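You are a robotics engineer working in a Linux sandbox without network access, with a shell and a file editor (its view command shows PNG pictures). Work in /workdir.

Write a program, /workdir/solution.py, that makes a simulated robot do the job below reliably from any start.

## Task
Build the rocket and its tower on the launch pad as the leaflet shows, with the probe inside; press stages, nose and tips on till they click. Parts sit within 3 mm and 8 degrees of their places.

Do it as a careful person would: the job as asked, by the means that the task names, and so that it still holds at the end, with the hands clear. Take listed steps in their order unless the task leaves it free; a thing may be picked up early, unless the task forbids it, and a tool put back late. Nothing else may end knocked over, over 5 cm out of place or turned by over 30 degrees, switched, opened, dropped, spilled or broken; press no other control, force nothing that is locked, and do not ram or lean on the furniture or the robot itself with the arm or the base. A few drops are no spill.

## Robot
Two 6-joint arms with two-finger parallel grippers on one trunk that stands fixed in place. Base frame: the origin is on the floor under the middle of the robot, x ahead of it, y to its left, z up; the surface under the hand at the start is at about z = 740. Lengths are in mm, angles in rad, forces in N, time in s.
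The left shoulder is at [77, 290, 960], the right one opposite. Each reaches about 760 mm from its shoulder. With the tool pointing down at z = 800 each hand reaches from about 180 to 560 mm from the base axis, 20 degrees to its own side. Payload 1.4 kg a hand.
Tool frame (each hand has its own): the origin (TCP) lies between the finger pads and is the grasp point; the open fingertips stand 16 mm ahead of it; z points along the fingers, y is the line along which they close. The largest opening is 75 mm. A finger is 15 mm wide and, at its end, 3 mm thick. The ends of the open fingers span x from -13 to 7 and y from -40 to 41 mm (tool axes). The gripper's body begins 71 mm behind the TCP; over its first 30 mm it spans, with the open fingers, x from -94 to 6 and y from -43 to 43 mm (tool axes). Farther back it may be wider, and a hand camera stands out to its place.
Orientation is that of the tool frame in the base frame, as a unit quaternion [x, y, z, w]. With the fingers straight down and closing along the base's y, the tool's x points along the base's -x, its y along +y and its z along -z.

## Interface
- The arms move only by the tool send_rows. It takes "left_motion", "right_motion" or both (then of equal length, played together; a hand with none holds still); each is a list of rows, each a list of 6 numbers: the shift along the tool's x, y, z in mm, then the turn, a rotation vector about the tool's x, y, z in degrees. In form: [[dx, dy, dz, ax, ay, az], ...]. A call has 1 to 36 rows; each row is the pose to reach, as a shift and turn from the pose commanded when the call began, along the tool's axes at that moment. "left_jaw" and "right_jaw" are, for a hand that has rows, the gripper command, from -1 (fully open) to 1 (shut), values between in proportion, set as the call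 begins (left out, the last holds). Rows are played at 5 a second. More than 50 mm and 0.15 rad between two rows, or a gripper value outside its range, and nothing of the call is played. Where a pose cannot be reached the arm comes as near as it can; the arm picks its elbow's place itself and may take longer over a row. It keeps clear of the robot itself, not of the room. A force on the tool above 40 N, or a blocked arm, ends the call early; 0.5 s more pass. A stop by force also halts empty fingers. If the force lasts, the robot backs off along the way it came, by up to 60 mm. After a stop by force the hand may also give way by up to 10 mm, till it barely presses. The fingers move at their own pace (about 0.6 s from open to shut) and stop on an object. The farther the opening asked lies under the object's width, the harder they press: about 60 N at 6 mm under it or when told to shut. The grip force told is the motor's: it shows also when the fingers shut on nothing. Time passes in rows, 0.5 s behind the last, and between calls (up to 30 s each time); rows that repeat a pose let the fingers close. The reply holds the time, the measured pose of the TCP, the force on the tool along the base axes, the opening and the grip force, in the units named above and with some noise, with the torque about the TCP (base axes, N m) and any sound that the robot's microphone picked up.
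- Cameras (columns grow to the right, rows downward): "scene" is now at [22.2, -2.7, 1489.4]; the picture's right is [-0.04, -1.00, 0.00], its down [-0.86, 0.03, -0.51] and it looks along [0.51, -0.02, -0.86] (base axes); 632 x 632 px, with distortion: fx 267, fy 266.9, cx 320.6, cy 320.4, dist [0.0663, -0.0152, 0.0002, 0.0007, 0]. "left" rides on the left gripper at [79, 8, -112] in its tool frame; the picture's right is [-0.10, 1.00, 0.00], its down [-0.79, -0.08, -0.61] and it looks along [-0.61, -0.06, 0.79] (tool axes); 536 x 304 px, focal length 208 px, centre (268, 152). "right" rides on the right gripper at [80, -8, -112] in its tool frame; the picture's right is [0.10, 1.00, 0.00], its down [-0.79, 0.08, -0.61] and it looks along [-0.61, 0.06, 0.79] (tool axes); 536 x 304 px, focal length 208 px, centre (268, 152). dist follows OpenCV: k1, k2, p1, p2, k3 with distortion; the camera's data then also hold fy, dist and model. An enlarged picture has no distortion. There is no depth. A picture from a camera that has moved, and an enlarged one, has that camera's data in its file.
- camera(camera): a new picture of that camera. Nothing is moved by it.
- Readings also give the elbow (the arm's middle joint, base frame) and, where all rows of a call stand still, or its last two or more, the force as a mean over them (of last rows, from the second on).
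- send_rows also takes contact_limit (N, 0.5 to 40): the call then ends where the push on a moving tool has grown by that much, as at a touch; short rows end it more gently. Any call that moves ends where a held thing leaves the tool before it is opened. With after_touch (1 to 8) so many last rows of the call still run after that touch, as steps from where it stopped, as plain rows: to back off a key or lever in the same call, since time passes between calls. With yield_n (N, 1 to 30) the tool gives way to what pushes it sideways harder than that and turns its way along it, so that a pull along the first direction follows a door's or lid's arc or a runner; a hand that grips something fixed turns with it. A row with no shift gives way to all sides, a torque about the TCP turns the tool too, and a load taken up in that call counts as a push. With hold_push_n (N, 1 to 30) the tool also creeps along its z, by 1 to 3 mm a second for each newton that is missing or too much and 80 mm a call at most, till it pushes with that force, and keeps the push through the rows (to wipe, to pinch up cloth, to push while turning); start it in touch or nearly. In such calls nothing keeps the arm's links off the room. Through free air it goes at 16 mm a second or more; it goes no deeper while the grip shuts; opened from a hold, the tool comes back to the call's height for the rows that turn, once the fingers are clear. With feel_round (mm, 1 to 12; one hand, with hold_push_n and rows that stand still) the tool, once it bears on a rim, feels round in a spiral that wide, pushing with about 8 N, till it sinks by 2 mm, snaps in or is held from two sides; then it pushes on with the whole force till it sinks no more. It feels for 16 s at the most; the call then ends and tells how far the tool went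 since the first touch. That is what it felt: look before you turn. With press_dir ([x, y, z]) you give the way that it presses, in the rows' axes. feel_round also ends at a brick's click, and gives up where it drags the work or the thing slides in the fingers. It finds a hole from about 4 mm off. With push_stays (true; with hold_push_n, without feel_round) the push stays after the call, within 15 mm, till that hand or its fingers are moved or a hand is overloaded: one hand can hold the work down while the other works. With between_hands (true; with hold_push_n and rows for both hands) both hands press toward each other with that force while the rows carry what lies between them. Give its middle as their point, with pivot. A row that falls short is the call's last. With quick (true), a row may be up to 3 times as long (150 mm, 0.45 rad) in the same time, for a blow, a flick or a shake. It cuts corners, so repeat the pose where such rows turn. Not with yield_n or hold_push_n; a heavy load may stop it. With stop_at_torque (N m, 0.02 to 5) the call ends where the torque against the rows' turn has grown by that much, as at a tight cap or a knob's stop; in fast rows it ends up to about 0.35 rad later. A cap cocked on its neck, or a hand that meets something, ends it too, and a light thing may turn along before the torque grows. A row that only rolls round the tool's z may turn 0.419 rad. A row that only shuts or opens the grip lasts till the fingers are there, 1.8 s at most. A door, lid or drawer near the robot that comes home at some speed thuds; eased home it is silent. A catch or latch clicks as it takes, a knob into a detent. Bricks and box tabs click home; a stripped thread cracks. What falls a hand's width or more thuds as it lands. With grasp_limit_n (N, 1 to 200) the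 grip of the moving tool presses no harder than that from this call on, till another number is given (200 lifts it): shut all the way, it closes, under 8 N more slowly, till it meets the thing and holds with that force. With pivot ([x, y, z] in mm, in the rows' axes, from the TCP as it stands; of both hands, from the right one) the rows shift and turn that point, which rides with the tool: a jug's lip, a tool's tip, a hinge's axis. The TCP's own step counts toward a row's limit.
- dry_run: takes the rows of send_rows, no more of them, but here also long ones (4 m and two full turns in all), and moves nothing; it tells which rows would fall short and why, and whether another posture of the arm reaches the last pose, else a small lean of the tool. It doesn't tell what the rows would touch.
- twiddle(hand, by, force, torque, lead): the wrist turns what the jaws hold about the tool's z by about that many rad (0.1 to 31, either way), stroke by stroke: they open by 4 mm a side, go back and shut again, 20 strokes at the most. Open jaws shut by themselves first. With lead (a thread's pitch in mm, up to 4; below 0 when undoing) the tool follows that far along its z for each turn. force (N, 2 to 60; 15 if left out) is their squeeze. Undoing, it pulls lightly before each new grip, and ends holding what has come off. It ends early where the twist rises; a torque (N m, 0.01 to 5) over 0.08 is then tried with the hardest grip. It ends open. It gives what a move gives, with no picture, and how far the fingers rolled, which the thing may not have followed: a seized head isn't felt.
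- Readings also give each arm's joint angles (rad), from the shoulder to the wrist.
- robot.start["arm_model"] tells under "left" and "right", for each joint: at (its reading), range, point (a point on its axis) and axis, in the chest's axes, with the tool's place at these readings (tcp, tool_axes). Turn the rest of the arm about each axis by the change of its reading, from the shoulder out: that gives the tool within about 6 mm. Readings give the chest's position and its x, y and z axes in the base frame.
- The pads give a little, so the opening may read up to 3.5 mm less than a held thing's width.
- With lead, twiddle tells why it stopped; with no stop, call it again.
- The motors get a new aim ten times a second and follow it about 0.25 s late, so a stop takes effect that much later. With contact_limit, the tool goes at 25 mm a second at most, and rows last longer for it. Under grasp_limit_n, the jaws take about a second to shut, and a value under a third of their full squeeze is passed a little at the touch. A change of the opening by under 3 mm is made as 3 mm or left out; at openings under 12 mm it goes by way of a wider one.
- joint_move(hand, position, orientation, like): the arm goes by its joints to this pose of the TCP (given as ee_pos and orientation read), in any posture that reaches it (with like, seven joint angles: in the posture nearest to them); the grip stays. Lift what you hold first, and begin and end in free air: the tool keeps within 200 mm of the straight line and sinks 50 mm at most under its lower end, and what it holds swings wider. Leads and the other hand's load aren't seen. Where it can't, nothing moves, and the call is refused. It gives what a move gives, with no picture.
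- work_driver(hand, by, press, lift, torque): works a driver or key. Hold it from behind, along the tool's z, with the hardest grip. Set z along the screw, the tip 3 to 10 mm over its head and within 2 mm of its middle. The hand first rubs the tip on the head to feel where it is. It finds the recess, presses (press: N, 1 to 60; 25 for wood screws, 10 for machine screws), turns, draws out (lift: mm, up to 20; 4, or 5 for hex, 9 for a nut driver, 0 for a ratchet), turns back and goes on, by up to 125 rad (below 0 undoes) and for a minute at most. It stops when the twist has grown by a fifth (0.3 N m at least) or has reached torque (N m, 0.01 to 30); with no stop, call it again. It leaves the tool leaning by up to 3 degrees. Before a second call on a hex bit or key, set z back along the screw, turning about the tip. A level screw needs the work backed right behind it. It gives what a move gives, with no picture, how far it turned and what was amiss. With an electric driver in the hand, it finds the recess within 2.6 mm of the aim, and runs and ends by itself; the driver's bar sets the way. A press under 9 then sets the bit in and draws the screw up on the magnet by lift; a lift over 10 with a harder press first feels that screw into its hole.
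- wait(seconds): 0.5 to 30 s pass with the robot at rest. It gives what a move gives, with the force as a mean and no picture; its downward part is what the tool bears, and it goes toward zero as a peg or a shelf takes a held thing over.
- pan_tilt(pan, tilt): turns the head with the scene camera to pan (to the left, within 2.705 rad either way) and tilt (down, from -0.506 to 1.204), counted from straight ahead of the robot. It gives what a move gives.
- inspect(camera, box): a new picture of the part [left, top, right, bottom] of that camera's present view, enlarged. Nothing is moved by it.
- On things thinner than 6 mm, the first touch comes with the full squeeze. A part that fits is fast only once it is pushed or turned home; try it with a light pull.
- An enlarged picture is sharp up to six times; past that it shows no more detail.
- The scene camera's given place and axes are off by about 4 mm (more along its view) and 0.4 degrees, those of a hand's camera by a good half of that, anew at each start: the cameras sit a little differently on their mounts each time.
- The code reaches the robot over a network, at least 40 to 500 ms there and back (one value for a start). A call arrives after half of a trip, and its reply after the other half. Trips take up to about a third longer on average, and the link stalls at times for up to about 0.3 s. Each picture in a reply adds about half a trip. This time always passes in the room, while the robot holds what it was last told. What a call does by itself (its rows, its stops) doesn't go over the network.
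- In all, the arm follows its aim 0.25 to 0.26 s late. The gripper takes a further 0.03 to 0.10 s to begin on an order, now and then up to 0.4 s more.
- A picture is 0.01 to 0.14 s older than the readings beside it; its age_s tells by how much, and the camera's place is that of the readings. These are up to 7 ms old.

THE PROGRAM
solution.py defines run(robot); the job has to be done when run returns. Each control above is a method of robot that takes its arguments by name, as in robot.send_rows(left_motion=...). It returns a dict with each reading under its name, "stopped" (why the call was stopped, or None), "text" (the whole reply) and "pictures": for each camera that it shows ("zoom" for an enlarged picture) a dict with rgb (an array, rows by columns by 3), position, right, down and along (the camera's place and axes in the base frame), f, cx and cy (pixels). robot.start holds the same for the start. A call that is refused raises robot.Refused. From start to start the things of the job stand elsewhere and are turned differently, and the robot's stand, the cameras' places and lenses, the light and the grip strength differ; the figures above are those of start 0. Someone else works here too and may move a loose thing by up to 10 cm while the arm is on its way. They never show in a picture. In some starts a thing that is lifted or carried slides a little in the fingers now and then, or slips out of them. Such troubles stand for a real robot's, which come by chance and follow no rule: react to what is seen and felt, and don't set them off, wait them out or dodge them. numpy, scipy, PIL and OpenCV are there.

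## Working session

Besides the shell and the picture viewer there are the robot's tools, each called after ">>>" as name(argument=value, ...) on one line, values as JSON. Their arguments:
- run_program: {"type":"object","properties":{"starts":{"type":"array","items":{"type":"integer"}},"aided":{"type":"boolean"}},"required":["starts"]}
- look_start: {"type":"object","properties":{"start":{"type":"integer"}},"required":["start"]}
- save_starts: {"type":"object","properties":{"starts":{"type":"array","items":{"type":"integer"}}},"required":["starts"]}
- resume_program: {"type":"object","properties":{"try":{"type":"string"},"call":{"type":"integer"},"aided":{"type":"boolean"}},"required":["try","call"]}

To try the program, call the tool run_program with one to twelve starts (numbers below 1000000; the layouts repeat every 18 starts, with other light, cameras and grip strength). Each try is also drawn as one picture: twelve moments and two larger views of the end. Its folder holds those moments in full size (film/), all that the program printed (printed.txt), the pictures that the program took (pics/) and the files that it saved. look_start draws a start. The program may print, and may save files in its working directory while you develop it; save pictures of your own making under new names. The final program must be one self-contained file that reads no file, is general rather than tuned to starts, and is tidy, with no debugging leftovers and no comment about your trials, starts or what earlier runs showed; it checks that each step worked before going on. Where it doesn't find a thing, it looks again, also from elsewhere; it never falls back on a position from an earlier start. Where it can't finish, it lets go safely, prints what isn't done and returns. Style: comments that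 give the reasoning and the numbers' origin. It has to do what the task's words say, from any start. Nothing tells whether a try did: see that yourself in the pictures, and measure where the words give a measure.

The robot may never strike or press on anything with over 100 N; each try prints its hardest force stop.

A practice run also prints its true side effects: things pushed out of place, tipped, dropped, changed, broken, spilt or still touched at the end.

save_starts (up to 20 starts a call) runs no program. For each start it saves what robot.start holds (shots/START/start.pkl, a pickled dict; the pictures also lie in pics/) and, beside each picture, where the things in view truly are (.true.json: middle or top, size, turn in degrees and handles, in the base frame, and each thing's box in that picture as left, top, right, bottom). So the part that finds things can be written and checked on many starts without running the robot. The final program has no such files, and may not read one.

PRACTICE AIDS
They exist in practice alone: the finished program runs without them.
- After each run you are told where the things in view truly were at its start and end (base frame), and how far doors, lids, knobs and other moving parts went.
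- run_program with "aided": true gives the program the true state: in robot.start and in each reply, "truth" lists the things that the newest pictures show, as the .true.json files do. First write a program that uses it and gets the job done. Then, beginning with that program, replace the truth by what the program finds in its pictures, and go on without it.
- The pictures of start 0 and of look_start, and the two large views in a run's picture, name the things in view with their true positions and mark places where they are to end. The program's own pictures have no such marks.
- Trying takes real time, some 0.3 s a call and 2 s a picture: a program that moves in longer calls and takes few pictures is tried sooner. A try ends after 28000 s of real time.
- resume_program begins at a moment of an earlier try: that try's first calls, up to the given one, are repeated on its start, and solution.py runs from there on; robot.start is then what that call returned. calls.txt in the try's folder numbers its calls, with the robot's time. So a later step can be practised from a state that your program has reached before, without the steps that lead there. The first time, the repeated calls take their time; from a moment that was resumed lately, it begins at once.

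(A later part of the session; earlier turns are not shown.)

```bash
cd /workdir && cat src/p5*.py src/p6*.py
```

```text
# ---------------------------------------------------------------------------
# What is known: one Kalman filter holds the errors of the arms, of the cameras and of all poses,
# so that each picture improves both the things in it and the arm that carries the camera.
# ---------------------------------------------------------------------------

def spread(turn, move):
    """Standard deviations of a twist, from degrees and mm (one number, or one an axis)."""
    return np.r_[np.broadcast_to(turn, 3) * DEG, np.broadcast_to(move, 3)]


class Belief:
    SIZE = 300      # six numbers for each frame and 24 for each arm, with room to spare

    def __init__(self):
        self.P = np.zeros((self.SIZE, self.SIZE))
        self.members, self.used = [], 0

    def enrol(self, member, count):
        self.members.append(member)
        self.used += count
        return slice(self.used - count, self.used)

    def reset(self, slot, covariance):
        self.P[slot], self.P[:, slot] = 0, 0
        self.P[slot, slot] = covariance

    def update(self, A, information, pull):
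        """Takes in a measurement of A x, given in information form about the present values."""
        PA = self.P @ A.T
        damping = np.linalg.inv(np.eye(len(A)) + information @ A @ PA)
        step = PA @ damping @ pull
        self.P -= PA @ damping @ information @ PA.T
        self.P = (self.P + self.P.T) / 2
        for member in self.members:
            member.correct(step[member.slot])


class Frame:
    """An estimated pose T in a parent frame (None: the base). Its error is a twist in itself."""

    def __init__(self, belief, parent, T, sigma):
        self.belief, self.slot = belief, belief.enrol(self, 6)
        self.put(parent, T, sigma)

    def put(self, parent, T, sigma, axes=np.eye(4)):
        """Starts afresh; `sigma` holds along `axes`, a pose in this frame."""
        self.parent, self.T = parent, T
        self.belief.reset(self.slot, 0)
        self.loosen(sigma, axes)

    def loosen(self, sigma, axes=np.eye(4)):
        B = adjoint(axes) * sigma
        self.belief.P[self.slot, self.slot] += B @ B.T

    def settle(self, T, sigma):
        """Takes it as known, to `sigma`, that the pose is T."""
        A = np.eye(Belief.SIZE)[self.slot]
        self.belief.update(A, np.diag(sigma ** -2), twist_of(inverse(self.T) @ T) / sigma ** 2)

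    def correct(self, step):
        self.T = self.T @ small_pose(step)

    def world(self):
        return self.parent.world() @ self.T if self.parent else self.T

    def jacobian(self):
        """This frame's twist in the base frame for each error in the filter."""
        J = self.parent.jacobian() if self.parent else np.zeros((6, Belief.SIZE))
        J[:, self.slot] += adjoint(self.world())
        return J


class Body(Frame):
    """A thing on the table, in the rack, in a hand or on the rocket."""

    def __init__(self, belief, kind, parent=None, T=np.eye(4), sigma=np.zeros(6)):
        self.kind = kind
        self.built = False          # has it been put in its place, and checked there?
        self.clicked = False
        self.lost = parent is None
        self.doubts = 0             # pictures in a row that should have shown it and did not
        super().__init__(belief, parent, T, sigma)

    def relabel(self, turn):
        """Turns its frame by one of the turns after which it is the same."""
        self.T, A, P = self.T @ turn, adjoint(inverse(turn)), self.belief.P
        P[self.slot] = A @ P[self.slot]
        P[:, self.slot] = P[:, self.slot] @ A.T

    def line(self):
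        """It, and the bodies that it stands on."""
        return [self] + (self.parent.line() if isinstance(self.parent, Body) else [])


class Fit:
    """Moves some things as one, by a twist in the frame `pivot`, till their edges lie on those in
    a picture. `prior` is the twist's covariance. `share` is the part of the edges that is met."""

    FEWEST = 12     # edge points under which a picture tells nothing

    def __init__(self, picture, camera, things, moving, pivot, prior, rng):
        self.picture, self.camera, self.things, self.moving, self.pivot = picture, camera, things, moving, pivot
        self.twist, self.information = np.zeros(6), np.zeros((6, 6))
        self.share = self.count = 0
        values, vectors = np.linalg.eigh(prior)
        self.root = vectors * np.sqrt(np.maximum(values, 1e-14))    # twist = root @ (unit normal numbers)
        self.normal_twist = np.zeros(6)
        edges = self.edges(3.0)
        if edges is not None and self.blur(edges) > 1.5:
            self.search(rng)
            edges = self.edges(3.0)
        if edges is not None:
            self.refine(edges)

    def poses(self):
        M = self.pivot @ small_pose(self.twist) @ inverse(self.pivot)
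        return [M @ T if i in self.moving else T for i, (_, T) in enumerate(self.things)]

    def edges(self, spacing):
        things = [(shape, T) for (shape, _), T in zip(self.things, self.poses())]
        edges = Edges(self.picture, self.camera, things, self.moving, spacing)
        return edges if len(edges.pixel) >= self.FEWEST * 3 / spacing else None

    def slopes(self, edges):
        return edges.jacobian() @ adjoint(inverse(self.camera) @ self.pivot) @ self.root

    def blur(self, edges):
        """How far (px) the edges may be off."""
        return np.sqrt((self.slopes(edges) ** 2).sum(1).mean())

    def search(self, rng):
        """Draws poses from the prior, then ever closer round the best ones."""
        edges = self.edges(5.0)
        if edges is None:
            return
        edges.keep(rng.permutation(len(edges.pixel))[:160])
        local = apply(inverse(self.pivot) @ self.camera, edges.seen)
        to_camera = inverse(self.camera) @ self.pivot
        blur, scale, best = self.blur(edges), 1.3, np.zeros((1, 6))
        while True:
            draws = np.vstack([best, best[rng.integers(len(best), size=900)] + scale * rng.standard_normal((900, 6))])
            twists = draws @ self.root.T
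            moved = local @ Rotation.from_rotvec(twists[:, :3]).as_matrix().transpose(0, 2, 1) + twists[:, None, 3:]
            pixels = self.picture.pixels(apply(to_camera, moved)).transpose(1, 0, 2)
            score = edges.score(pixels, max(1.0, 0.3 * scale * blur)) - 0.004 * (draws ** 2).sum(1)
            best = draws[np.argsort(-score)[:12]]
            if scale * blur < 2.5:
                break
            scale *= 0.5
        self.normal_twist = best[0]
        self.twist = self.root @ self.normal_twist

    def refine(self, edges):
        for reach in (4, 3, 2, 2):
            edges.place(self.camera, self.poses())
            offset, strength = edges.match(reach)
            noise = max(0.45, reach / 4)
            # Neighbouring points share their errors: four of them count as one.
            weight = strength * (strength > 0.1) / (1 + (offset / noise) ** 2) ** 2 / noise ** 2 / 4
            J = edges.jacobian() @ adjoint(inverse(self.camera) @ self.pivot)
            self.information = J.T @ (J * weight[:, None])
            self.pull = J.T @ (weight * offset) + self.information @ self.twist
            self.normal_twist = np.linalg.solve(np.eye(6) + self.root.T @ self.information @ self.root,
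                                                self.root.T @ self.pull)
            self.twist = self.root @ self.normal_twist
        clear = np.minimum(np.linalg.norm(edges.contrast, axis=1), 50)
        self.share = np.average((strength > 0.2) & (np.abs(offset) < 1.3), weights=clear)
        self.count = len(offset)
        self.surprise = np.linalg.norm(self.normal_twist)

    def measurement(self, floor):
        """Information and pull, allowing for an error of `floor` in the shape itself."""
        damping = np.linalg.inv(np.eye(6) + self.information * floor ** 2)
        return damping @ self.information, damping @ self.pull


# ---------------------------------------------------------------------------
# An arm: where its tool truly is, and how to bring it somewhere against the joints' friction
# ---------------------------------------------------------------------------

STIFFNESS = np.array([80, 80, 80, 20, 10, 10.0])            # N m/rad: torque told over the joint's lag
FRICTION = np.array([0.55, 0.5, 1.0, 0.75, 0.72, 0.68]) * DEG   # lead that keeps an unloaded joint moving
FRICTION_PER_LOAD = np.array([0, 0.09, 0, 0.4, 0, 0]) * DEG     # more of it for each N m
STEP_SCATTER = np.array([0.12, 0.25, 0.3, 0.18, 0.1, 0.11]) * DEG   # a joint sticks and slips by this much
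GIVE = np.array([0, 0.04, 0.03, 0.45, 0.5, 0]) * DEG        # the link behind a motor sags so much a N m
PLAY = np.array([0.16, 0.04, 0.01, 0.02, 0.06, 0.06]) * DEG     # and trails it by so much when driven
DRIFT = np.array([0.1, 0.06, 0.06, 0.12, 0.1, 0.1]) * DEG   # what these leave unexplained
JOINT_SETS = np.array(list(itertools.product((0.0, 1.0), repeat=6)))


def friction(q):
    return FRICTION + FRICTION_PER_LOAD * np.abs(gravity_torques(q))


class Setback(Exception):
    """Something is not as expected: the table has to be looked at again before the next try."""


class Arm:
    """In the filter it has four errors a joint: zero, give, play and a drift that fades with travel."""

    def __init__(self, robot, belief, name):
        self.robot, self.belief, self.name = robot, belief, name
        self.side = 1 if name == 'left' else -1
        self.base = shift(60, 300 * self.side, 960)
        self.shoulder = Frame(belief, None, self.base, spread((0.3, 0.7, 0.1), 3.5))
        self.errors = np.array([np.zeros(6), GIVE, PLAY, np.zeros(6)])
        self.slot = belief.enrol(self, 24)
        belief.reset(self.slot, np.diag(np.r_[np.array([1.2, 1.2, 1.2, 2.5, 2.5, 2.5]) * DEG, 0.6 * GIVE,
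                                              0.5 * PLAY, DRIFT] ** 2))
        self.stickiness = np.ones((2, 6))       # a factor on the friction, learnt for each way of turning
        self.in_step = True                     # is `aim` the pose that the robot has been commanded?
        self.q = self.aim = None
        self.held = self.sound = None       # the body in the hand, and whether the hold is fit to seat it
        self.clicks = 0
        self.take_readings(robot.start)
        self.view = Picture(robot.start['pictures'][name])
        self.mount = inverse(self.base @ forward(self.q)) @ self.view.given
        self.mount_samples = 1
        self.camera = Frame(belief, self, self.mount, spread(0.3, 2.0))
        self.park = np.array([1.2 * self.side, -0.15, 0.1, -0.15, 0, 0])

    # -- where it is --

    def correct(self, step):
        self.errors += step.reshape(4, 6)

    def error_terms(self, q, lead):
        return np.array([np.ones(6), gravity_torques(q), -np.clip(lead / (0.25 * DEG), -1, 1), np.ones(6)])

    def true_joints(self):
        return self.q + (self.errors * self.error_terms(self.q, self.aim - self.q)).sum(0)

    def world(self):
        return self.shoulder.world() @ forward(self.true_joints())

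    def world_screws(self):
        return adjoint(self.shoulder.world()) @ screws(self.true_joints())

    def jacobian(self):
        J = self.shoulder.jacobian()
        J[:, self.slot] = np.tile(self.world_screws(), 4) * self.error_terms(self.q, self.aim - self.q).ravel()
        return J

    def joints_for(self, T):
        """The readings at which the tool truly has the poses T; NaN where it cannot."""
        q = backward(inverse(self.shoulder.world()) @ T)
        if q.ndim == 1 and np.isfinite(q).all():
            return q - (self.errors * self.error_terms(q, 0 * q)).sum(0)
        return q - self.errors[0]

    def calibration(self, q):
        """The true tool in the frame of the tool as it is read at the joints q."""
        return (inverse(self.base @ forward(q)) @ self.shoulder.world()
                @ forward(q + (self.errors * self.error_terms(q, 0 * q)).sum(0)))

    def set_joints(self, q, read_pose):
        """The pose that is read is finer than the joints' three decimals, and refines them."""
        T = self.base @ forward(q)
        J = adjoint(inverse(T) @ self.base) @ screws(q) / spread(0.05, 0.1)[:, None]
        miss = twist_of(inverse(T) @ read_pose) / spread(0.05, 0.1)
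        q = q + np.linalg.solve(J.T @ J + np.eye(6) / (0.05 * DEG) ** 2, J.T @ miss)
        if self.q is None:
            self.aim = q
        else:
            # The first joint crosses its play within half a degree; the rest changes with the posture.
            moved = np.abs(q - self.q)
            keep = np.exp(-moved.max() / (25 * DEG) - moved / (np.array([1, 6, 6, 3, 3, 3]) * DEG))
            drift = slice(self.slot.stop - 6, self.slot.stop)
            self.errors[3] *= keep
            self.belief.P[drift] *= keep[:, None]
            self.belief.P[:, drift] *= keep
            self.belief.P[drift, drift] += np.diag((1 - keep ** 2) * DRIFT ** 2)
        self.q = q

    def take_readings(self, reply):
        a = reply[self.name + '_joint angles']
        q = np.array([-self.side * a[0], a[1], a[3] - np.pi / 2, a[4] - np.pi / 2,
                      self.side * (a[5] - np.pi / 2), self.side * a[6]])
        self.set_joints(q, pose(Rotation.from_quat(reply[self.name + '_orientation']).as_matrix(),
                                reply[self.name + '_ee_pos']))
        self.opening = reply[self.name + '_gripper_width']
        self.listen(reply)

    def listen(self, reply):
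        self.clicks += any(line.startswith('heard') and ('snap' in line or 'click' in line)
                           for line in reply['text'].splitlines())
        DEV.reply(self, reply)  # dev

    def loosen(self, angle):
        """Under a push the links give by more than is reckoned with."""
        drift = slice(self.slot.stop - 6, self.slot.stop)
        self.belief.P[drift, drift] += angle ** 2 * np.eye(6)

    def picture(self, box=None):
        """A picture from the hand. Its pose is the freshest reading of the arm."""
        reply = self.robot.inspect(camera=self.name, box=box) if box else self.robot.camera(camera=self.name)
        picture = Picture(reply['pictures']['zoom' if box else self.name])
        self.listen(reply)
        self.mount_samples += 1
        seen = inverse(self.base @ forward(self.q) @ self.mount) @ picture.given
        self.mount = self.mount @ small_pose(twist_of(seen) / self.mount_samples)
        self.set_joints(self.q, picture.given @ inverse(self.mount))
        return picture

    def own_shapes(self, tool):
        """What the hand's camera sees of the hand."""
        return [(shape, tool @ shift(0, side * self.opening / 2, 0))
                for shape, side in zip(FINGER_SHAPES, (1, -1))] + [(PALM_SHAPE, tool)]

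    # -- moving it --

    def send(self, aims, **options):
        """Plays joint aims as rows, with more rows put in where a step is too long for one. False if it was stopped."""
        path, last = [], self.aim
        for aim in np.clip(aims, Q_MIN - [0, 0, 0.06, 0, 0, 0], Q_MAX):
            step = twist_of(inverse(forward(last)) @ forward(aim))
            n = int(max(np.linalg.norm(step[:3]) / 0.135, np.linalg.norm(step[3:]) / 45)) + 1
            path += [last + (aim - last) * (k + 1) / n for k in range(n)]
            last = aim
        for k in range(0, len(path), 36):
            rows = [twist_of(T) for T in inverse(forward(self.aim)) @ forward(path[k:k + 36])]
            DEV.extra = (self.name, self.q, self.aim, np.array(path[k:k + 36]))  # dev
            reply = self.robot.send_rows(**{self.name + '_motion': [[*map(float, r[3:]), *map(float, r[:3] / DEG)]
                                                                    for r in rows]}, **options)
            self.aim = path[k:k + 36][-1]
            self.take_readings(reply)
            if reply['stopped'] or 'out of reach' in reply['text']:
                self.resync()
                return False
        return True

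    def resync(self):
        """After a stop or a row cut short the commanded pose is not known: joint_move sets it anew."""
        T = self.base @ forward(self.q)
        self.aim = self.q
        try:
            self.take_readings(self.robot.joint_move(hand=self.name, position=T[:3, 3].tolist(),
                                                     orientation=Rotation.from_matrix(T[:3, :3]).as_quat().tolist()))
            self.in_step = True
        except self.robot.Refused:
            self.in_step = False

    def lead(self, q, way):
        """How far the aim has to run ahead of joints that turn this way (+1, -1 or 0)."""
        return way * friction(q) * np.where(way > 0, *self.stickiness)

    def follow(self, waypoints, step, free=True, **options):
        """Goes through joint waypoints at `step` mm a row (one number, or one a waypoint), speeding up and
        slowing down gently. Where the way is `free`, how short it falls corrects the leads."""
        points = np.vstack([self.q, waypoints])
        dense = np.vstack([np.linspace(a, b, 8, endpoint=False) for a, b in itertools.pairwise(points)] + [points[-1]])
        tools = forward(dense)
        strides = np.maximum(np.linalg.norm(np.diff(tools[:, :3, 3], axis=0), axis=1),
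                             np.linalg.norm(np.diff(tools[:, :3, :3], axis=0), axis=(1, 2)) * 220) + 1e-9
        along = np.cumsum(strides) - strides / 2
        limits = np.repeat(np.broadcast_to(step, len(waypoints)), 8) ** 2.0
        limits[[0, -1]] = np.minimum(limits[[0, -1]], [0.4 * limits[0], 16])
        # From row to row the pace changes by 7 mm at most.
        pace = np.sqrt((limits + 14 * np.abs(along - along[:, None])).min(1))
        rows = np.r_[0, np.cumsum(strides / pace)]
        times = np.linspace(0, rows[-1], int(rows[-1]) + 2)[1:]
        path = np.array([np.interp(times, rows, joint) for joint in dense.T]).T
        aims, way, reached = [], np.zeros(6), self.q
        for q, ahead in zip(path, np.vstack([path[1:], path[-1:]])):
            starts = np.abs(ahead - reached) > 0.06 * DEG
            way = np.where(starts, np.sign(ahead - reached), way)
            reached = np.where(starts, q, reached)
            aims.append(q + self.lead(q, way))
        start, goal = self.q, points[-1]
        # At rest the joints are left unloaded, but for the first one: it stays on one side of its play.
        rest = np.zeros(6)
        rest[0] = 0.25 * DEG * (way[0] or np.sign(self.aim[0] - self.q[0]))
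        if not self.send(aims + [aims[-1], goal + rest], **options):
            raise Setback(f'the {self.name} arm was stopped on its way')
        if not self.in_step or np.abs(goal - self.q).max() > 4 * DEG:
            self.resync()
            raise Setback(f'the {self.name} arm did not get where it was sent')
        if free:
            self.learn(way * (np.abs(goal - start) > 0.06 * DEG), start, goal)

    def learn(self, way, start, goal):
        """A joint that fell short needs more lead; one that did not even start, at least 0.2 degrees more."""
        short = np.clip((goal - self.q) * way, -0.5 * DEG, 0.6 * DEG)
        stuck = np.abs(self.q - start) < np.minimum(0.3 * np.abs(goal - start), 0.15 * DEG)
        more = 0.4 * np.where(stuck, np.maximum(short, 0.5 * DEG), short) / friction(goal)
        self.stickiness = np.clip(self.stickiness + more * [way > 0, way < 0], 0.4, 2.5)

    def joints_above(self, T, height):
        """The joints for the highest pose, up to `height` mm over T, that the arm reaches."""
        for h in np.arange(height, -3, -3):
            q = self.joints_for(shift(0, 0, h) @ T)
            if np.isfinite(q).all() and (q > Q_MIN).all() and (q < Q_MAX).all():
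                return q
        raise Setback(f'the {self.name} arm does not reach')

    def line_to(self, T, step=15.0, free=True):
        """Moves the tool straight to a pose, or as far toward it as the arm reaches."""
        start = self.world()
        twist = twist_of(inverse(start) @ T)
        n = int(np.linalg.norm(twist[3:]) / 8) + 1
        path = np.array([self.joints_for(start @ small_pose(twist * (k + 1) / n)) for k in range(n)])
        path = path[np.isfinite(path).all(1)]
        if len(path):
            self.follow(path, step, free)

    def miss(self, T, point):
        """The turn and the shift of a point of the tool (base axes) that would bring it to T,
        and what each joint does toward them."""
        now = self.world()
        place = apply(now, point)
        turn = Rotation.from_matrix(T[:3, :3] @ now[:3, :3].T).as_rotvec()
        return np.r_[turn, apply(T, point) - place], adjoint(shift(*-place)) @ self.world_screws()

    def nudge(self, miss, J, weigh):
        """One small correction; True if none is needed. `weigh` takes a miss to multiples of what
        is allowed. Each joint that moves adds its scatter, so the best set of joints is sought."""
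        miss, J = weigh @ miss, weigh @ J
        if miss @ miss < 1:
            return True
        lever = (J * J).sum(0)
        sets = J * JOINT_SETS[:, None]
        steps = np.linalg.solve(sets.transpose(0, 2, 1) @ sets + np.diag(1e-4 * lever + 0.05 / DEG ** 2),
                                (miss @ sets)[..., None])[..., 0]
        cost = ((miss - steps @ J.T) ** 2).sum(1) + 0.5 * JOINT_SETS @ (lever * STEP_SCATTER ** 2)
        step = steps[1 + cost[1:].argmin()]
        self.follow([self.q + np.where(step == 0, 0, np.sign(step) * np.maximum(np.abs(step), 0.1 * DEG))], 15.0)
        return False

    def jaw(self, opening):
        """The option of send_rows that sets an opening (mm; 0 squeezes)."""
        return {self.name + '_jaw': float(np.clip(1 - 2 * opening / FULL_OPENING, -1, 1))}

    def grip(self, opening):
        self.send([self.aim], **self.jaw(opening))

    def push(self, q, force, point):
        """Aims so far beyond the joints q that their springs put a pure force (N, base axes) on a point of
        the tool. It comes and goes in small steps, since the joints do not all follow equally fast."""
        J = adjoint(shift(*-apply(self.world(), point))) @ self.world_screws()
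        aim = q + J[3:].T @ force / 1000 / STIFFNESS
        rows = int(np.linalg.norm(J[3:] @ (aim - self.aim)) / 7) + 2
        return self.send([*np.linspace(self.aim, aim, rows + 1)[1:], aim])
```

```bash
cd /workdir && cat src/p7*.py src/p8_*.py
```

```text
# ---------------------------------------------------------------------------
# Planning: which hand, which grip, and where to put a part down if one grip cannot do it all.
# Everything stands on the table, so a hand that is clear at a pose is clear straight above it too.
# ---------------------------------------------------------------------------

FINGER_GAP = 5.0        # mm of air on each side of a part that the open fingers need at the least
MOVE_COST = 6.0         # an extra put-down counts as much as a tight and stretched grip
# Safety margins (mm) grow from the fingertips, whose place is known best, toward the arm.
HAND_MARGINS = np.r_[np.tile(0.8 + 0.04 * (16 - FINGER_BALLS[:, 2]), 2), np.full(len(HAND_BALLS), 5.0)]
BALL_GROUPS = [HAND_MARGINS < 1.4, (HAND_MARGINS >= 1.4) & (HAND_MARGINS < 5), HAND_MARGINS >= 5]


# Columns round the robot's crossbar, mast and arm mounts that it keeps its hands out of, mapped with dry_run.
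OWN_FRAME = np.array([(0, 0, 0, 166, 480, 0, 860), (0, 0, 0, 0, 0, 61, 1600)]
                     + [(65, y, 0, 0, 0, 65, 1005) for y in (-300, 300)], float)
FRAME_BALLS = np.r_[HAND_BALLS, [(0, y, z, 10) for y in (-20, 20) for z in (8, -40)]]


def frame_air(arm, q):
    """Air between the robot's frame and the hand as the robot reckons it, less the 10 mm that an aim runs ahead."""
    tools = arm.base @ forward(q)
    centres = FRAME_BALLS[:, :3] @ tools[:, :3, :3].transpose(0, 2, 1) + tools[:, None, :3, 3]
    return (distances(centres, OWN_FRAME) - FRAME_BALLS[:, 3]).min(1) - 10


def clearances(centres, radii, room):
    """Air (n, m) round balls (n, m, 3): over the table and from the columns near them."""
    air = centres[..., 2] - TABLE_Z
    if len(centres):
        low, high = centres.min((0, 1)), centres.max((0, 1))
        reach = room[:, 3:6].sum(1)[:, None] + radii.max() + 30
        near = room[((room[:, :2] > low[:2] - reach) & (room[:, :2] < high[:2] + reach)).all(1)
                    & (room[:, 6] > (centres[..., 2] - radii).min() - 30)]
        for k in range(0, len(centres), 64):
            air[k:k + 64] = np.minimum(air[k:k + 64], distances(centres[k:k + 64], near))
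    return air - radii


def posture_cost(q):
    """Rises toward the joints' ends, where a correction or a push has no room."""
    room = np.minimum(q - Q_MIN, Q_MAX - q) - [0.05, 0.05, 0.03, 0.08, 0.06, 0.08]
    cost = (np.exp(-np.maximum(room, 0) / [0.1, 0.1, 0.22, 0.12, 0.15, 0.1]) * [2, 2, 4, 3, 3, 2]).sum(-1)
    return np.where((room > 0).all(-1), cost + 0.4 * q[..., 4] ** 2, np.inf)


def hand_cost(tools, openings, room):
    centres, radii = hand_balls(tools, openings)
    air = clearances(centres, radii + HAND_MARGINS, room)
    least = np.array([air[:, group].min(1) for group in BALL_GROUPS])
    return np.where((least > 0).all(0), (2.5 * np.exp(-np.maximum(least, 0) / [[2], [3], [8]])).sum(0), np.inf)


class Router:
    """Weighs the ways of handling one part. `grips` are tool poses in its frame; if a hand holds it,
    that hold is the last of them. `troubles` are the (arm, tool pose) at which something has gone wrong."""

    def __init__(self, arms, kind, troubles=(), held=None):
        self.arms, self.kind, self.troubles = arms, kind, troubles
        self.grips, self.widths, self.sound = kind.grips, kind.widths, kind.sound
        if held is not None:
            # A hold that is there already is not given up for a millimetre less air at its release.
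            self.grips = np.r_[self.grips, [inverse(held.T)]]
            self.widths, self.sound = np.r_[self.widths, held.parent.opening - 2], np.r_[self.sound, held.parent.sound]

    def costs(self, T, room, rise):
        """For the part at T: the cost (arm, grip) of holding it there and up to `rise` mm higher,
        and which of its like turns gives that cost."""
        tools = T @ self.kind.alike[:, None] @ self.grips
        lean = np.arctan2(-tools[..., 2, 0], -tools[..., 2, 2])
        level = np.abs(tools[..., 2, 1])
        # The hand's camera sees a part and what is under it best at a lean of about 25 degrees.
        base = ((lean - 25 * DEG) / (35 * DEG)) ** 2 + 8 * level + 3 * ~self.sound
        possible = (level < 0.7) & (lean > -55 * DEG) & (lean < 101 * DEG)
        openings = np.broadcast_to(self.widths, base.shape)[possible] + 2 * FINGER_GAP
        tools = tools[possible]
        costs = np.full((len(self.arms),) + base.shape, np.inf)
        for cost, arm in zip(costs, self.arms):
            q = arm.joints_for(tools)
            with np.errstate(invalid='ignore'):
                c = base[possible] + np.maximum(posture_cost(q),
                                                0.7 * posture_cost(arm.joints_for(shift(0, 0, rise) @ tools)))
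            for trouble in (T for other, T in self.troubles if other is arm):
                c += 4 * np.exp(-(((tools - trouble)[:, :3] / [0.35, 0.35, 0.35, 30]) ** 2).sum((1, 2)))
            ok = np.isfinite(c)
            if ok.any():
                c[ok] += hand_cost(tools[ok], openings[ok], room)
                ok = np.isfinite(c)
            if ok.any():
                air = np.minimum(clearances(*link_balls(arm.base, q[ok]), room).min(1) - 12, frame_air(arm, q[ok]))
                c[ok] += np.where(air > 0, 2 * np.exp(-np.maximum(air, 0) / 8), np.inf)
            cost[possible] = c
        return costs.min(1), costs.argmin(1)

    def station(self, T, room, rise=None, shorts=(0.0,)):
        rise = rise or 0.5 * self.kind.height + 25
        found = [self.costs(shift(0, 0, short) @ T, room, rise - short) for short in shorts]
        costs = np.array([cost + short / 8 for (cost, _), short in zip(found, shorts)])
        best = costs.argmin(0)
        return Station(T, costs.min(0), np.choose(best, [turn for _, turn in found]), np.array(shorts)[best], False)

    def seat(self, T, room):
        station = self.station(T, room, self.kind.depth + 10, (0, 6, 12, 18) if self.kind is FIN else (0,))
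        return station._replace(cost=np.where(self.sound, station.cost, np.inf), seat=True)

    def hand(self, arm):
        cost = np.full((len(self.arms), len(self.grips)), np.inf)
        cost[self.arms.index(arm), -1] = 0
        return Station(None, cost, None, None, False)

    def between(self, spots, room, lying):
        """Stations at the freest of the spots, at all turns; with the part lying too, if it does so now."""
        air = np.minimum(distances(spots, room), 120)
        merit = air - 0.2 * np.abs(spots[:, 0] - 430) - 0.1 * np.abs(spots[:, 1])
        merit[air < self.kind.shape.radius * 0.5 + 25] = -np.inf
        stations = []
        for _ in range(8):
            if np.isfinite(merit.max()):
                spot = spots[merit.argmax()]
                merit[np.linalg.norm(spots - spot, axis=1) < 100] = -np.inf
                for rest in [np.eye(4)] + lying:
                    stations += [self.station(on_table(*spot[:2], yaw * DEG) @ rest, room)
                                 for yaw in range(0, 360 // len(self.kind.alike) if rest[2, 2] > 0.99 else 360, 15)]
        return [station for station in stations if np.isfinite(station.cost.min())]


# A pose at which a part may be taken or left. For each arm and grip it has a cost, the like turn of the
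# part that this needs, and how far short of the pose it is let go where the fingers cannot follow (a fin).
Station = collections.namedtuple('Station', 'T cost turn short seat')


def best_move(start, end):
    cost = start.cost + end.cost
    return cost.min(), np.unravel_index(cost.argmin(), cost.shape)


def best_detour(start, end, stations):
    """The cost of the cheapest way by one or two of the stations, and the first of them."""
    if not stations:
        return np.inf, None
    costs = np.array([s.cost.ravel() for s in stations])
    onward = (costs + end.cost.ravel()).min(1)
    onward = np.minimum(onward, [((costs + c).min(1) + onward).min() + MOVE_COST for c in costs])
    total = (costs + start.cost.ravel()).min(1) + MOVE_COST + onward
    return total.min(), stations[total.argmin()]


def climb(arm, q):
    """Joints on a way up from q in steps of 20 mm: straight up, and toward the shoulder where the arm is too short."""
    T = forward(q)
    inward, back, way = -unit(T[:2, 3]), 0, [q]
    for up in range(20, 260, 20):
        while not (higher := backward(shift(*inward * back, up) @ T))[2] > Q_MIN[2] + up / 1000 and back < 300:
            back += 5
        if np.isfinite(higher).all():
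            way.append(np.clip(higher, Q_MIN, Q_MAX))
    return np.array(way)


def travel_path(arm, goal, room, load):
    """A way from where the arm is up, across and down to the joints `goal`, and the pace (mm a row)
    that the air along it allows. `load` are balls in the tool frame."""
    widened = room + [0, 0, 0, 0, 0, 80, 0]     # a thing may have been moved since it was last seen

    def survey(q):
        """The air at each of some joints, and a cost for it. A fast tool strays by centimetres."""
        tools = arm.shoulder.world() @ forward(q + arm.errors[0])
        carried = load[:, :3] @ tools[:, :3, :3].transpose(0, 2, 1) + tools[:, None, :3, 3], load[:, 3]
        centres, radii = zip(hand_balls(tools, arm.opening), link_balls(arm.base, q), carried)
        centres, radii = np.concatenate(centres, 1), np.concatenate(radii)
        air = np.minimum(clearances(centres, radii, room).min(1), frame_air(arm, q) + 10)
        unsafe = clearances(centres[:, ::4], radii[::4], widened).min(1) < 10
        return air, np.maximum(35 - air, 0) ** 2 / 15 + 200 * (air < 3) + 4 * unsafe

    def across(a, b):
        return np.linspace(a, b, int(np.abs(b - a) @ [500, 500, 400, 250, 180, 130] / 25) + 3)[1:-1]

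    def effort(a, b):
        return np.abs(b - a) @ [30, 30, 30, 12, 9, 6]

    def climbing(way):
        """Going straight up or down is safe however little air there is."""
        places = forward(way)[:, :2, 3]
        return np.cumsum(2 + np.clip(np.linalg.norm(places - places[0], axis=1) / 10, 0.05, 1) * survey(way)[1])

    ups, downs = climb(arm, arm.q), climb(arm, goal)
    leave, arrive = climbing(ups), climbing(downs)
    best = np.inf, None
    for bound, i, j in sorted((leave[i] + arrive[j] + effort(a, b), i, j)
                              for i, a in enumerate(ups) for j, b in enumerate(downs) if i % 2 == j % 2 == 0):
        if bound < best[0]:
            middle = np.vstack([ups[i], across(ups[i], downs[j]), downs[j]])
            total = bound + survey(middle)[1].sum()
            if total < best[0]:
                best = total, np.vstack([ups[1:i], middle, downs[:j][::-1]])
    DEV.log('    travel', len(best[1]), survey(best[1])[0].round()[::2].astype(int))  # dev
    return best[1], np.clip(0.8 * survey(best[1])[0], 8, 45)
# ---------------------------------------------------------------------------
# Finding things: enlarged pictures from the head are joined into one plan of the table
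# ---------------------------------------------------------------------------

# All that the arms can reach (mm), and behind it what stands up from there; a pixel is 1 mm.
PLAN_X, PLAN_Y = (160, 870), (-700, 700)
ON_TABLE = spread((0.02, 0.02, 4), (3, 3, 0.1))


def table_plan(tiles, camera):
    """From pictures taken at the pose `camera`, the one that it would take if it looked straight down."""
    eye = camera[:3, 3]
    size = int(np.ptp(PLAN_Y)), int(np.ptp(PLAN_X))
    plan = Picture(dict(rgb=np.zeros((size[1], size[0], 3)), f=eye[2] - TABLE_Z, position=eye,
                        cx=PLAN_Y[1] - eye[1], cy=PLAN_X[1] - eye[0],
                        right=(0, -1, 0), down=(-1, 0, 0), along=(0, 0, -1)))
    plan.turn = inverse(camera) @ plan.given
    total = 1e-6
    for tile in tiles:
        H = plan.lens() @ plan.turn[:3, :3].T @ np.linalg.inv(tile.lens())
        inset = np.minimum.outer(*(np.minimum(np.arange(n), np.arange(n)[::-1]) for n in tile.size[::-1]))
        weight = cv2.warpPerspective(inset.astype(np.float32) ** 2, H, size)[..., None]
        plan.rgb += weight * cv2.warpPerspective(cv2.GaussianBlur(tile.rgb, (0, 0), 0.6), H, size)
        total += weight
    plan.rgb /= total
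    # The table's wood fills most of the plan, and so tells the colour of the light.
    warm = plan.rgb[..., 0] > 1.3 * plan.rgb[..., 2] + 20
    plan.rgb *= TOPS[WOOD] / np.median(plan.rgb[warm], axis=0)
    return plan


def likeness(rgb, colour):
    """How well each pixel passes for a colour in some light, from 0 to 1."""
    dark = 0.7 * WALLS[colour]
    span = 1.25 * TOPS[colour] - dark
    expected = dark + np.clip((rgb - dark) @ span / (span @ span), 0, 1)[..., None] * span
    off = np.linalg.norm(rgb - expected, axis=-1) / (0.1 * np.linalg.norm(expected, axis=-1) + 8)
    return 1 / (1 + off ** 4)


def liking(T):
    """From above, a lying cone can look like a standing one; most parts stand."""
    return 1.0 if T[2, 2] > 0.99 else 0.75


class Survey:
    """A plan in which things are sought by their colours, proved by their edges, and struck out."""

    def __init__(self, plan, rng):
        self.plan, self.camera, self.rng = plan, plan.given, rng
        self.eye = self.camera[:3, 3]
        rgb = cv2.GaussianBlur(plan.rgb, (0, 0), 0.8)
        # Of the parts, only the yellow lattice of the tower has no one colour.
        self.like = np.array([likeness(rgb, colour or YELLOW) for colour in range(len(TOPS))])
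        self.unexplained = np.ones(rgb.shape[:2], np.float32)
        self.things = []
        self.notes = []  # dev
        wood = cv2.morphologyEx((self.like[WOOD] > 0.5).astype(np.uint8), cv2.MORPH_OPEN, np.ones((9, 9)))
        outline = max(cv2.findContours(wood, cv2.RETR_EXTERNAL, cv2.CHAIN_APPROX_SIMPLE)[0], key=cv2.contourArea)
        self.table = cv2.fillConvexPoly(np.zeros_like(wood), cv2.convexHull(outline), 1)
        # Where parts may stand: among the wood, with the notches closed that they make in its outline.
        wood = cv2.morphologyEx(cv2.fillPoly(np.zeros_like(wood), [outline], 1), cv2.MORPH_CLOSE, np.ones((75, 75)))
        self.ground = cv2.dilate(wood, np.ones((21, 21)))

    def pixels(self, points):
        return self.plan.pixels(apply(inverse(self.camera), points))

    def points(self, pixels, z=TABLE_Z):
        rays = self.plan.rays(np.reshape(pixels, (-1, 2))) @ self.camera[:3, :3].T
        return self.eye + rays * (z - self.eye[2]) / rays[:, 2:]

    def draw(self, shape, T, step=None):
        """Pixels on a thing and just round it (as wood), their heights, colours and area each."""
        corners = self.pixels(apply(T, shape.corners))
        step = step or np.sqrt(np.prod(np.ptp(corners, axis=0))) / 15
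        grid = np.meshgrid(*(np.arange(a - 2 * step, b + 2 * step, step)
                             for a, b in zip(corners.min(0).round(), corners.max(0))))
        pixels = np.stack(grid, -1).reshape(-1, 2)
        rays = self.plan.rays(pixels) @ self.camera[:3, :3].T
        depth, which, colour, _ = cast([(shape, T)], self.eye, rays)
        near = cv2.dilate((which == 0).reshape(grid[0].shape).astype(np.uint8), np.ones((3, 3))).ravel() > 0
        return pixels[near], (self.eye[2] + depth * rays[:, 2])[near], colour[near], step ** 2

    def strike_out(self, shape, T):
        self.things.append((shape, T))
        pixels, _, colour, _ = self.draw(shape, T, 1)
        keep = self.plan.inside(pixels) & (colour != WOOD)
        u, v = pixels[keep].astype(int).T
        explained = np.zeros_like(self.unexplained)
        explained[v, u] = np.minimum(2 * self.like[colour[keep], v, u], 1)
        self.unexplained *= 1 - cv2.dilate(explained, np.ones((4, 4)))

    def worth(self, shape, T, shifts):
        """For each shift of a thing: the area (mm2) that it explains, less twice what gainsays it."""
        pixels, z, colour, area = self.draw(shape, T)
        scale = self.plan.f / (self.eye[2] - z)
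        moved = pixels + (shifts @ self.camera[:2, :2])[:, None] * scale[:, None]
        u, v = np.moveaxis(np.clip(moved + 0.5, 0, self.plan.size - 1).astype(int), -1, 0)
        like, wood = self.like[colour, v, u], self.like[WOOD, v, u]
        gain = np.where(colour == WOOD, like - 0.8, np.where(colour == UNKNOWN, like, like - (1 - like) * (0.5 + wood)))
        return (gain * self.unexplained[v, u]).sum(1) * area, (colour != WOOD).sum() * area

    def guesses(self, kind):
        """(worth for its area, pose) for each way that a kind may rest in each cell that has its colour."""
        found = []
        for rest in kind.rests:
            period = 360 // len(kind.alike) if rest[2, 2] > 0.99 else 360
            rest = shift(*-apply(rest, kind.shape.centre)[:2], 0) @ rest
            colours = self.draw(kind.shape, on_table(450, 0) @ rest)[2]
            main = np.bincount(colours[colours != WOOD]).argmax()
            coloured = (self.like[main] > np.maximum(self.like[WOOD], 0.5)) * self.unexplained
            v, u = np.nonzero(cv2.blur(coloured, (15, 15))[::4, ::4] > 0.18)
            places = self.points(4 * np.c_[u, v], apply(rest, kind.shape.centre)[2] + TABLE_Z)[:, :2]
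            u, v = np.clip(self.pixels(np.c_[places, np.full(len(places), TABLE_Z)]), 0, self.plan.size - 1).astype(int).T
            places = places[self.ground[v, u] > 0]
            cells = (places // 70) @ [100, 1]
            for cell in np.unique(cells):
                middle = places[cells == cell].mean(0)
                shifts = places[cells == cell] - middle
                for yaw in np.arange(0, period, 15) * DEG:
                    worth, area = self.worth(kind.shape, on_table(*middle, yaw) @ rest, shifts)
                    if worth.max() > 0.05 * area:
                        found.append((worth.max() / area * liking(rest), on_table(*middle + shifts[worth.argmax()], yaw) @ rest))
        return found

    def prove(self, kind, T, sigma=ON_TABLE):
        """Fits a guess to the edges. Gives its pose and its merit: its worth, scaled down by the edges not met."""
        pivot = shift(*apply(T, kind.shape.centre))
        fit = Fit(self.plan, self.camera, [(kind.shape, T)] + self.things, [0], pivot, np.diag(sigma ** 2), self.rng)
        T = fit.poses()[0]
        worth, area = self.worth(kind.shape, T, np.zeros((1, 2)))
        self.last = worth[0] / area, fit.share  # dev
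        return worth[0] * fit.share ** 2 * liking(T) * (fit.share > 0.35 and worth[0] > 0.15 * area), T

    def candidates(self, kind, count):
        """(merit, pose) at the likeliest few places, for the best of the guesses at each."""
        guesses = sorted(self.guesses(kind), key=lambda guess: -guess[0])
        found = []
        while guesses and len(found) < count + 4:
            centres = np.array([apply(T, kind.shape.centre) for _, T in guesses])
            here = np.linalg.norm(centres - centres[0], axis=1) < 25
            tries = [T for (worth, T), near in zip(guesses, here) if near and worth > 0.7 * guesses[0][0]]
            tries = [T for T in tries if T[2, 2] > 0.99][:5] + [T for T in tries if T[2, 2] <= 0.99][:3]
            found.append(max((self.prove(kind, T) for T in tries), key=lambda option: option[0]))
            guesses = [guess for guess, near in zip(guesses, here) if not near]
        return found

    def find(self, wanted):
        """Finds things of the kinds in the list `wanted`. Gives a list of (kind, pose)."""
        wanted, found = list(wanted), []
        for kinds in ({PAD}, set(wanted), set(wanted)):
            options = [(merit, kind, T) for kind in dict.fromkeys(wanted) if kind in kinds
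                       for merit, T in self.candidates(kind, wanted.count(kind)) if merit > 0]
            while options:
                options.sort(key=lambda option: option[0])
                merit, kind, T = options.pop()
                # What was struck out meanwhile may have taken its colours, or hidden its edges.
                fresh, T = self.prove(kind, T, 0.3 * ON_TABLE) if kind in wanted else (0, T)
                if fresh > 0.7 * merit:
                    self.notes.append(self.last)  # dev
                    self.strike_out(kind.shape, T)
                    wanted.remove(kind)
                    found.append((kind, T))
                elif fresh > 0:
                    options.append((fresh, kind, T))
        return found

    def clutter(self):
        """Columns for whatever else is on the table, from the near edges of its outline. They rise in steps
        at 15 degrees from upright: the leaflet leans back by about 25, and parts may stand close before it."""
        foreign = (self.like[WOOD] < 0.3).astype(np.uint8) & cv2.erode(self.table, np.ones((15, 15)))
        for shape, T in self.things:
            outline = cv2.convexHull(self.pixels(apply(T, shape.corners)).round().astype(np.int32))
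            cv2.polylines(cv2.fillConvexPoly(foreign, outline, 0), [outline], True, 0, 9)
        foreign[PLAN_X[1] - 260:] = 0       # the robot's own frame shows there
        foreign = cv2.morphologyEx(foreign, cv2.MORPH_OPEN, np.ones((11, 11)))
        columns = []
        for outline in cv2.findContours(foreign, cv2.RETR_EXTERNAL, cv2.CHAIN_APPROX_SIMPLE)[0]:
            corners = self.points(cv2.approxPolyDP(cv2.convexHull(outline), 2, True))[:, :2]
            size = np.ptp(corners, axis=0).max()
            for a, b in zip(corners, np.roll(corners, 1, 0)):
                middle, inward = (a + b) / 2, unit(b - a)[::-1] * [1, -1]
                inward *= np.sign(inward @ (corners.mean(0) - middle))
                if inward @ unit(middle - self.eye[:2]) > 0.2:
                    columns += [(*middle + (back + 10) * inward, np.arctan2(*(b - a)[::-1]), np.linalg.norm(b - a) / 2,
                                 10, 0, TABLE_Z + top)
                                for back, top in ((0, 45), (12, 110), (30, 200), (55, 350)) if top < 2.5 * size]
        return np.array(columns).reshape(-1, 7)

    def spots(self):
        """A grid of places well inside the table, where a part may be put down."""
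        inner = cv2.erode(self.table, np.ones((81, 81)), borderValue=0)
        v, u = np.nonzero(inner[::20, ::20])
        return self.points(20 * np.c_[u, v])
```

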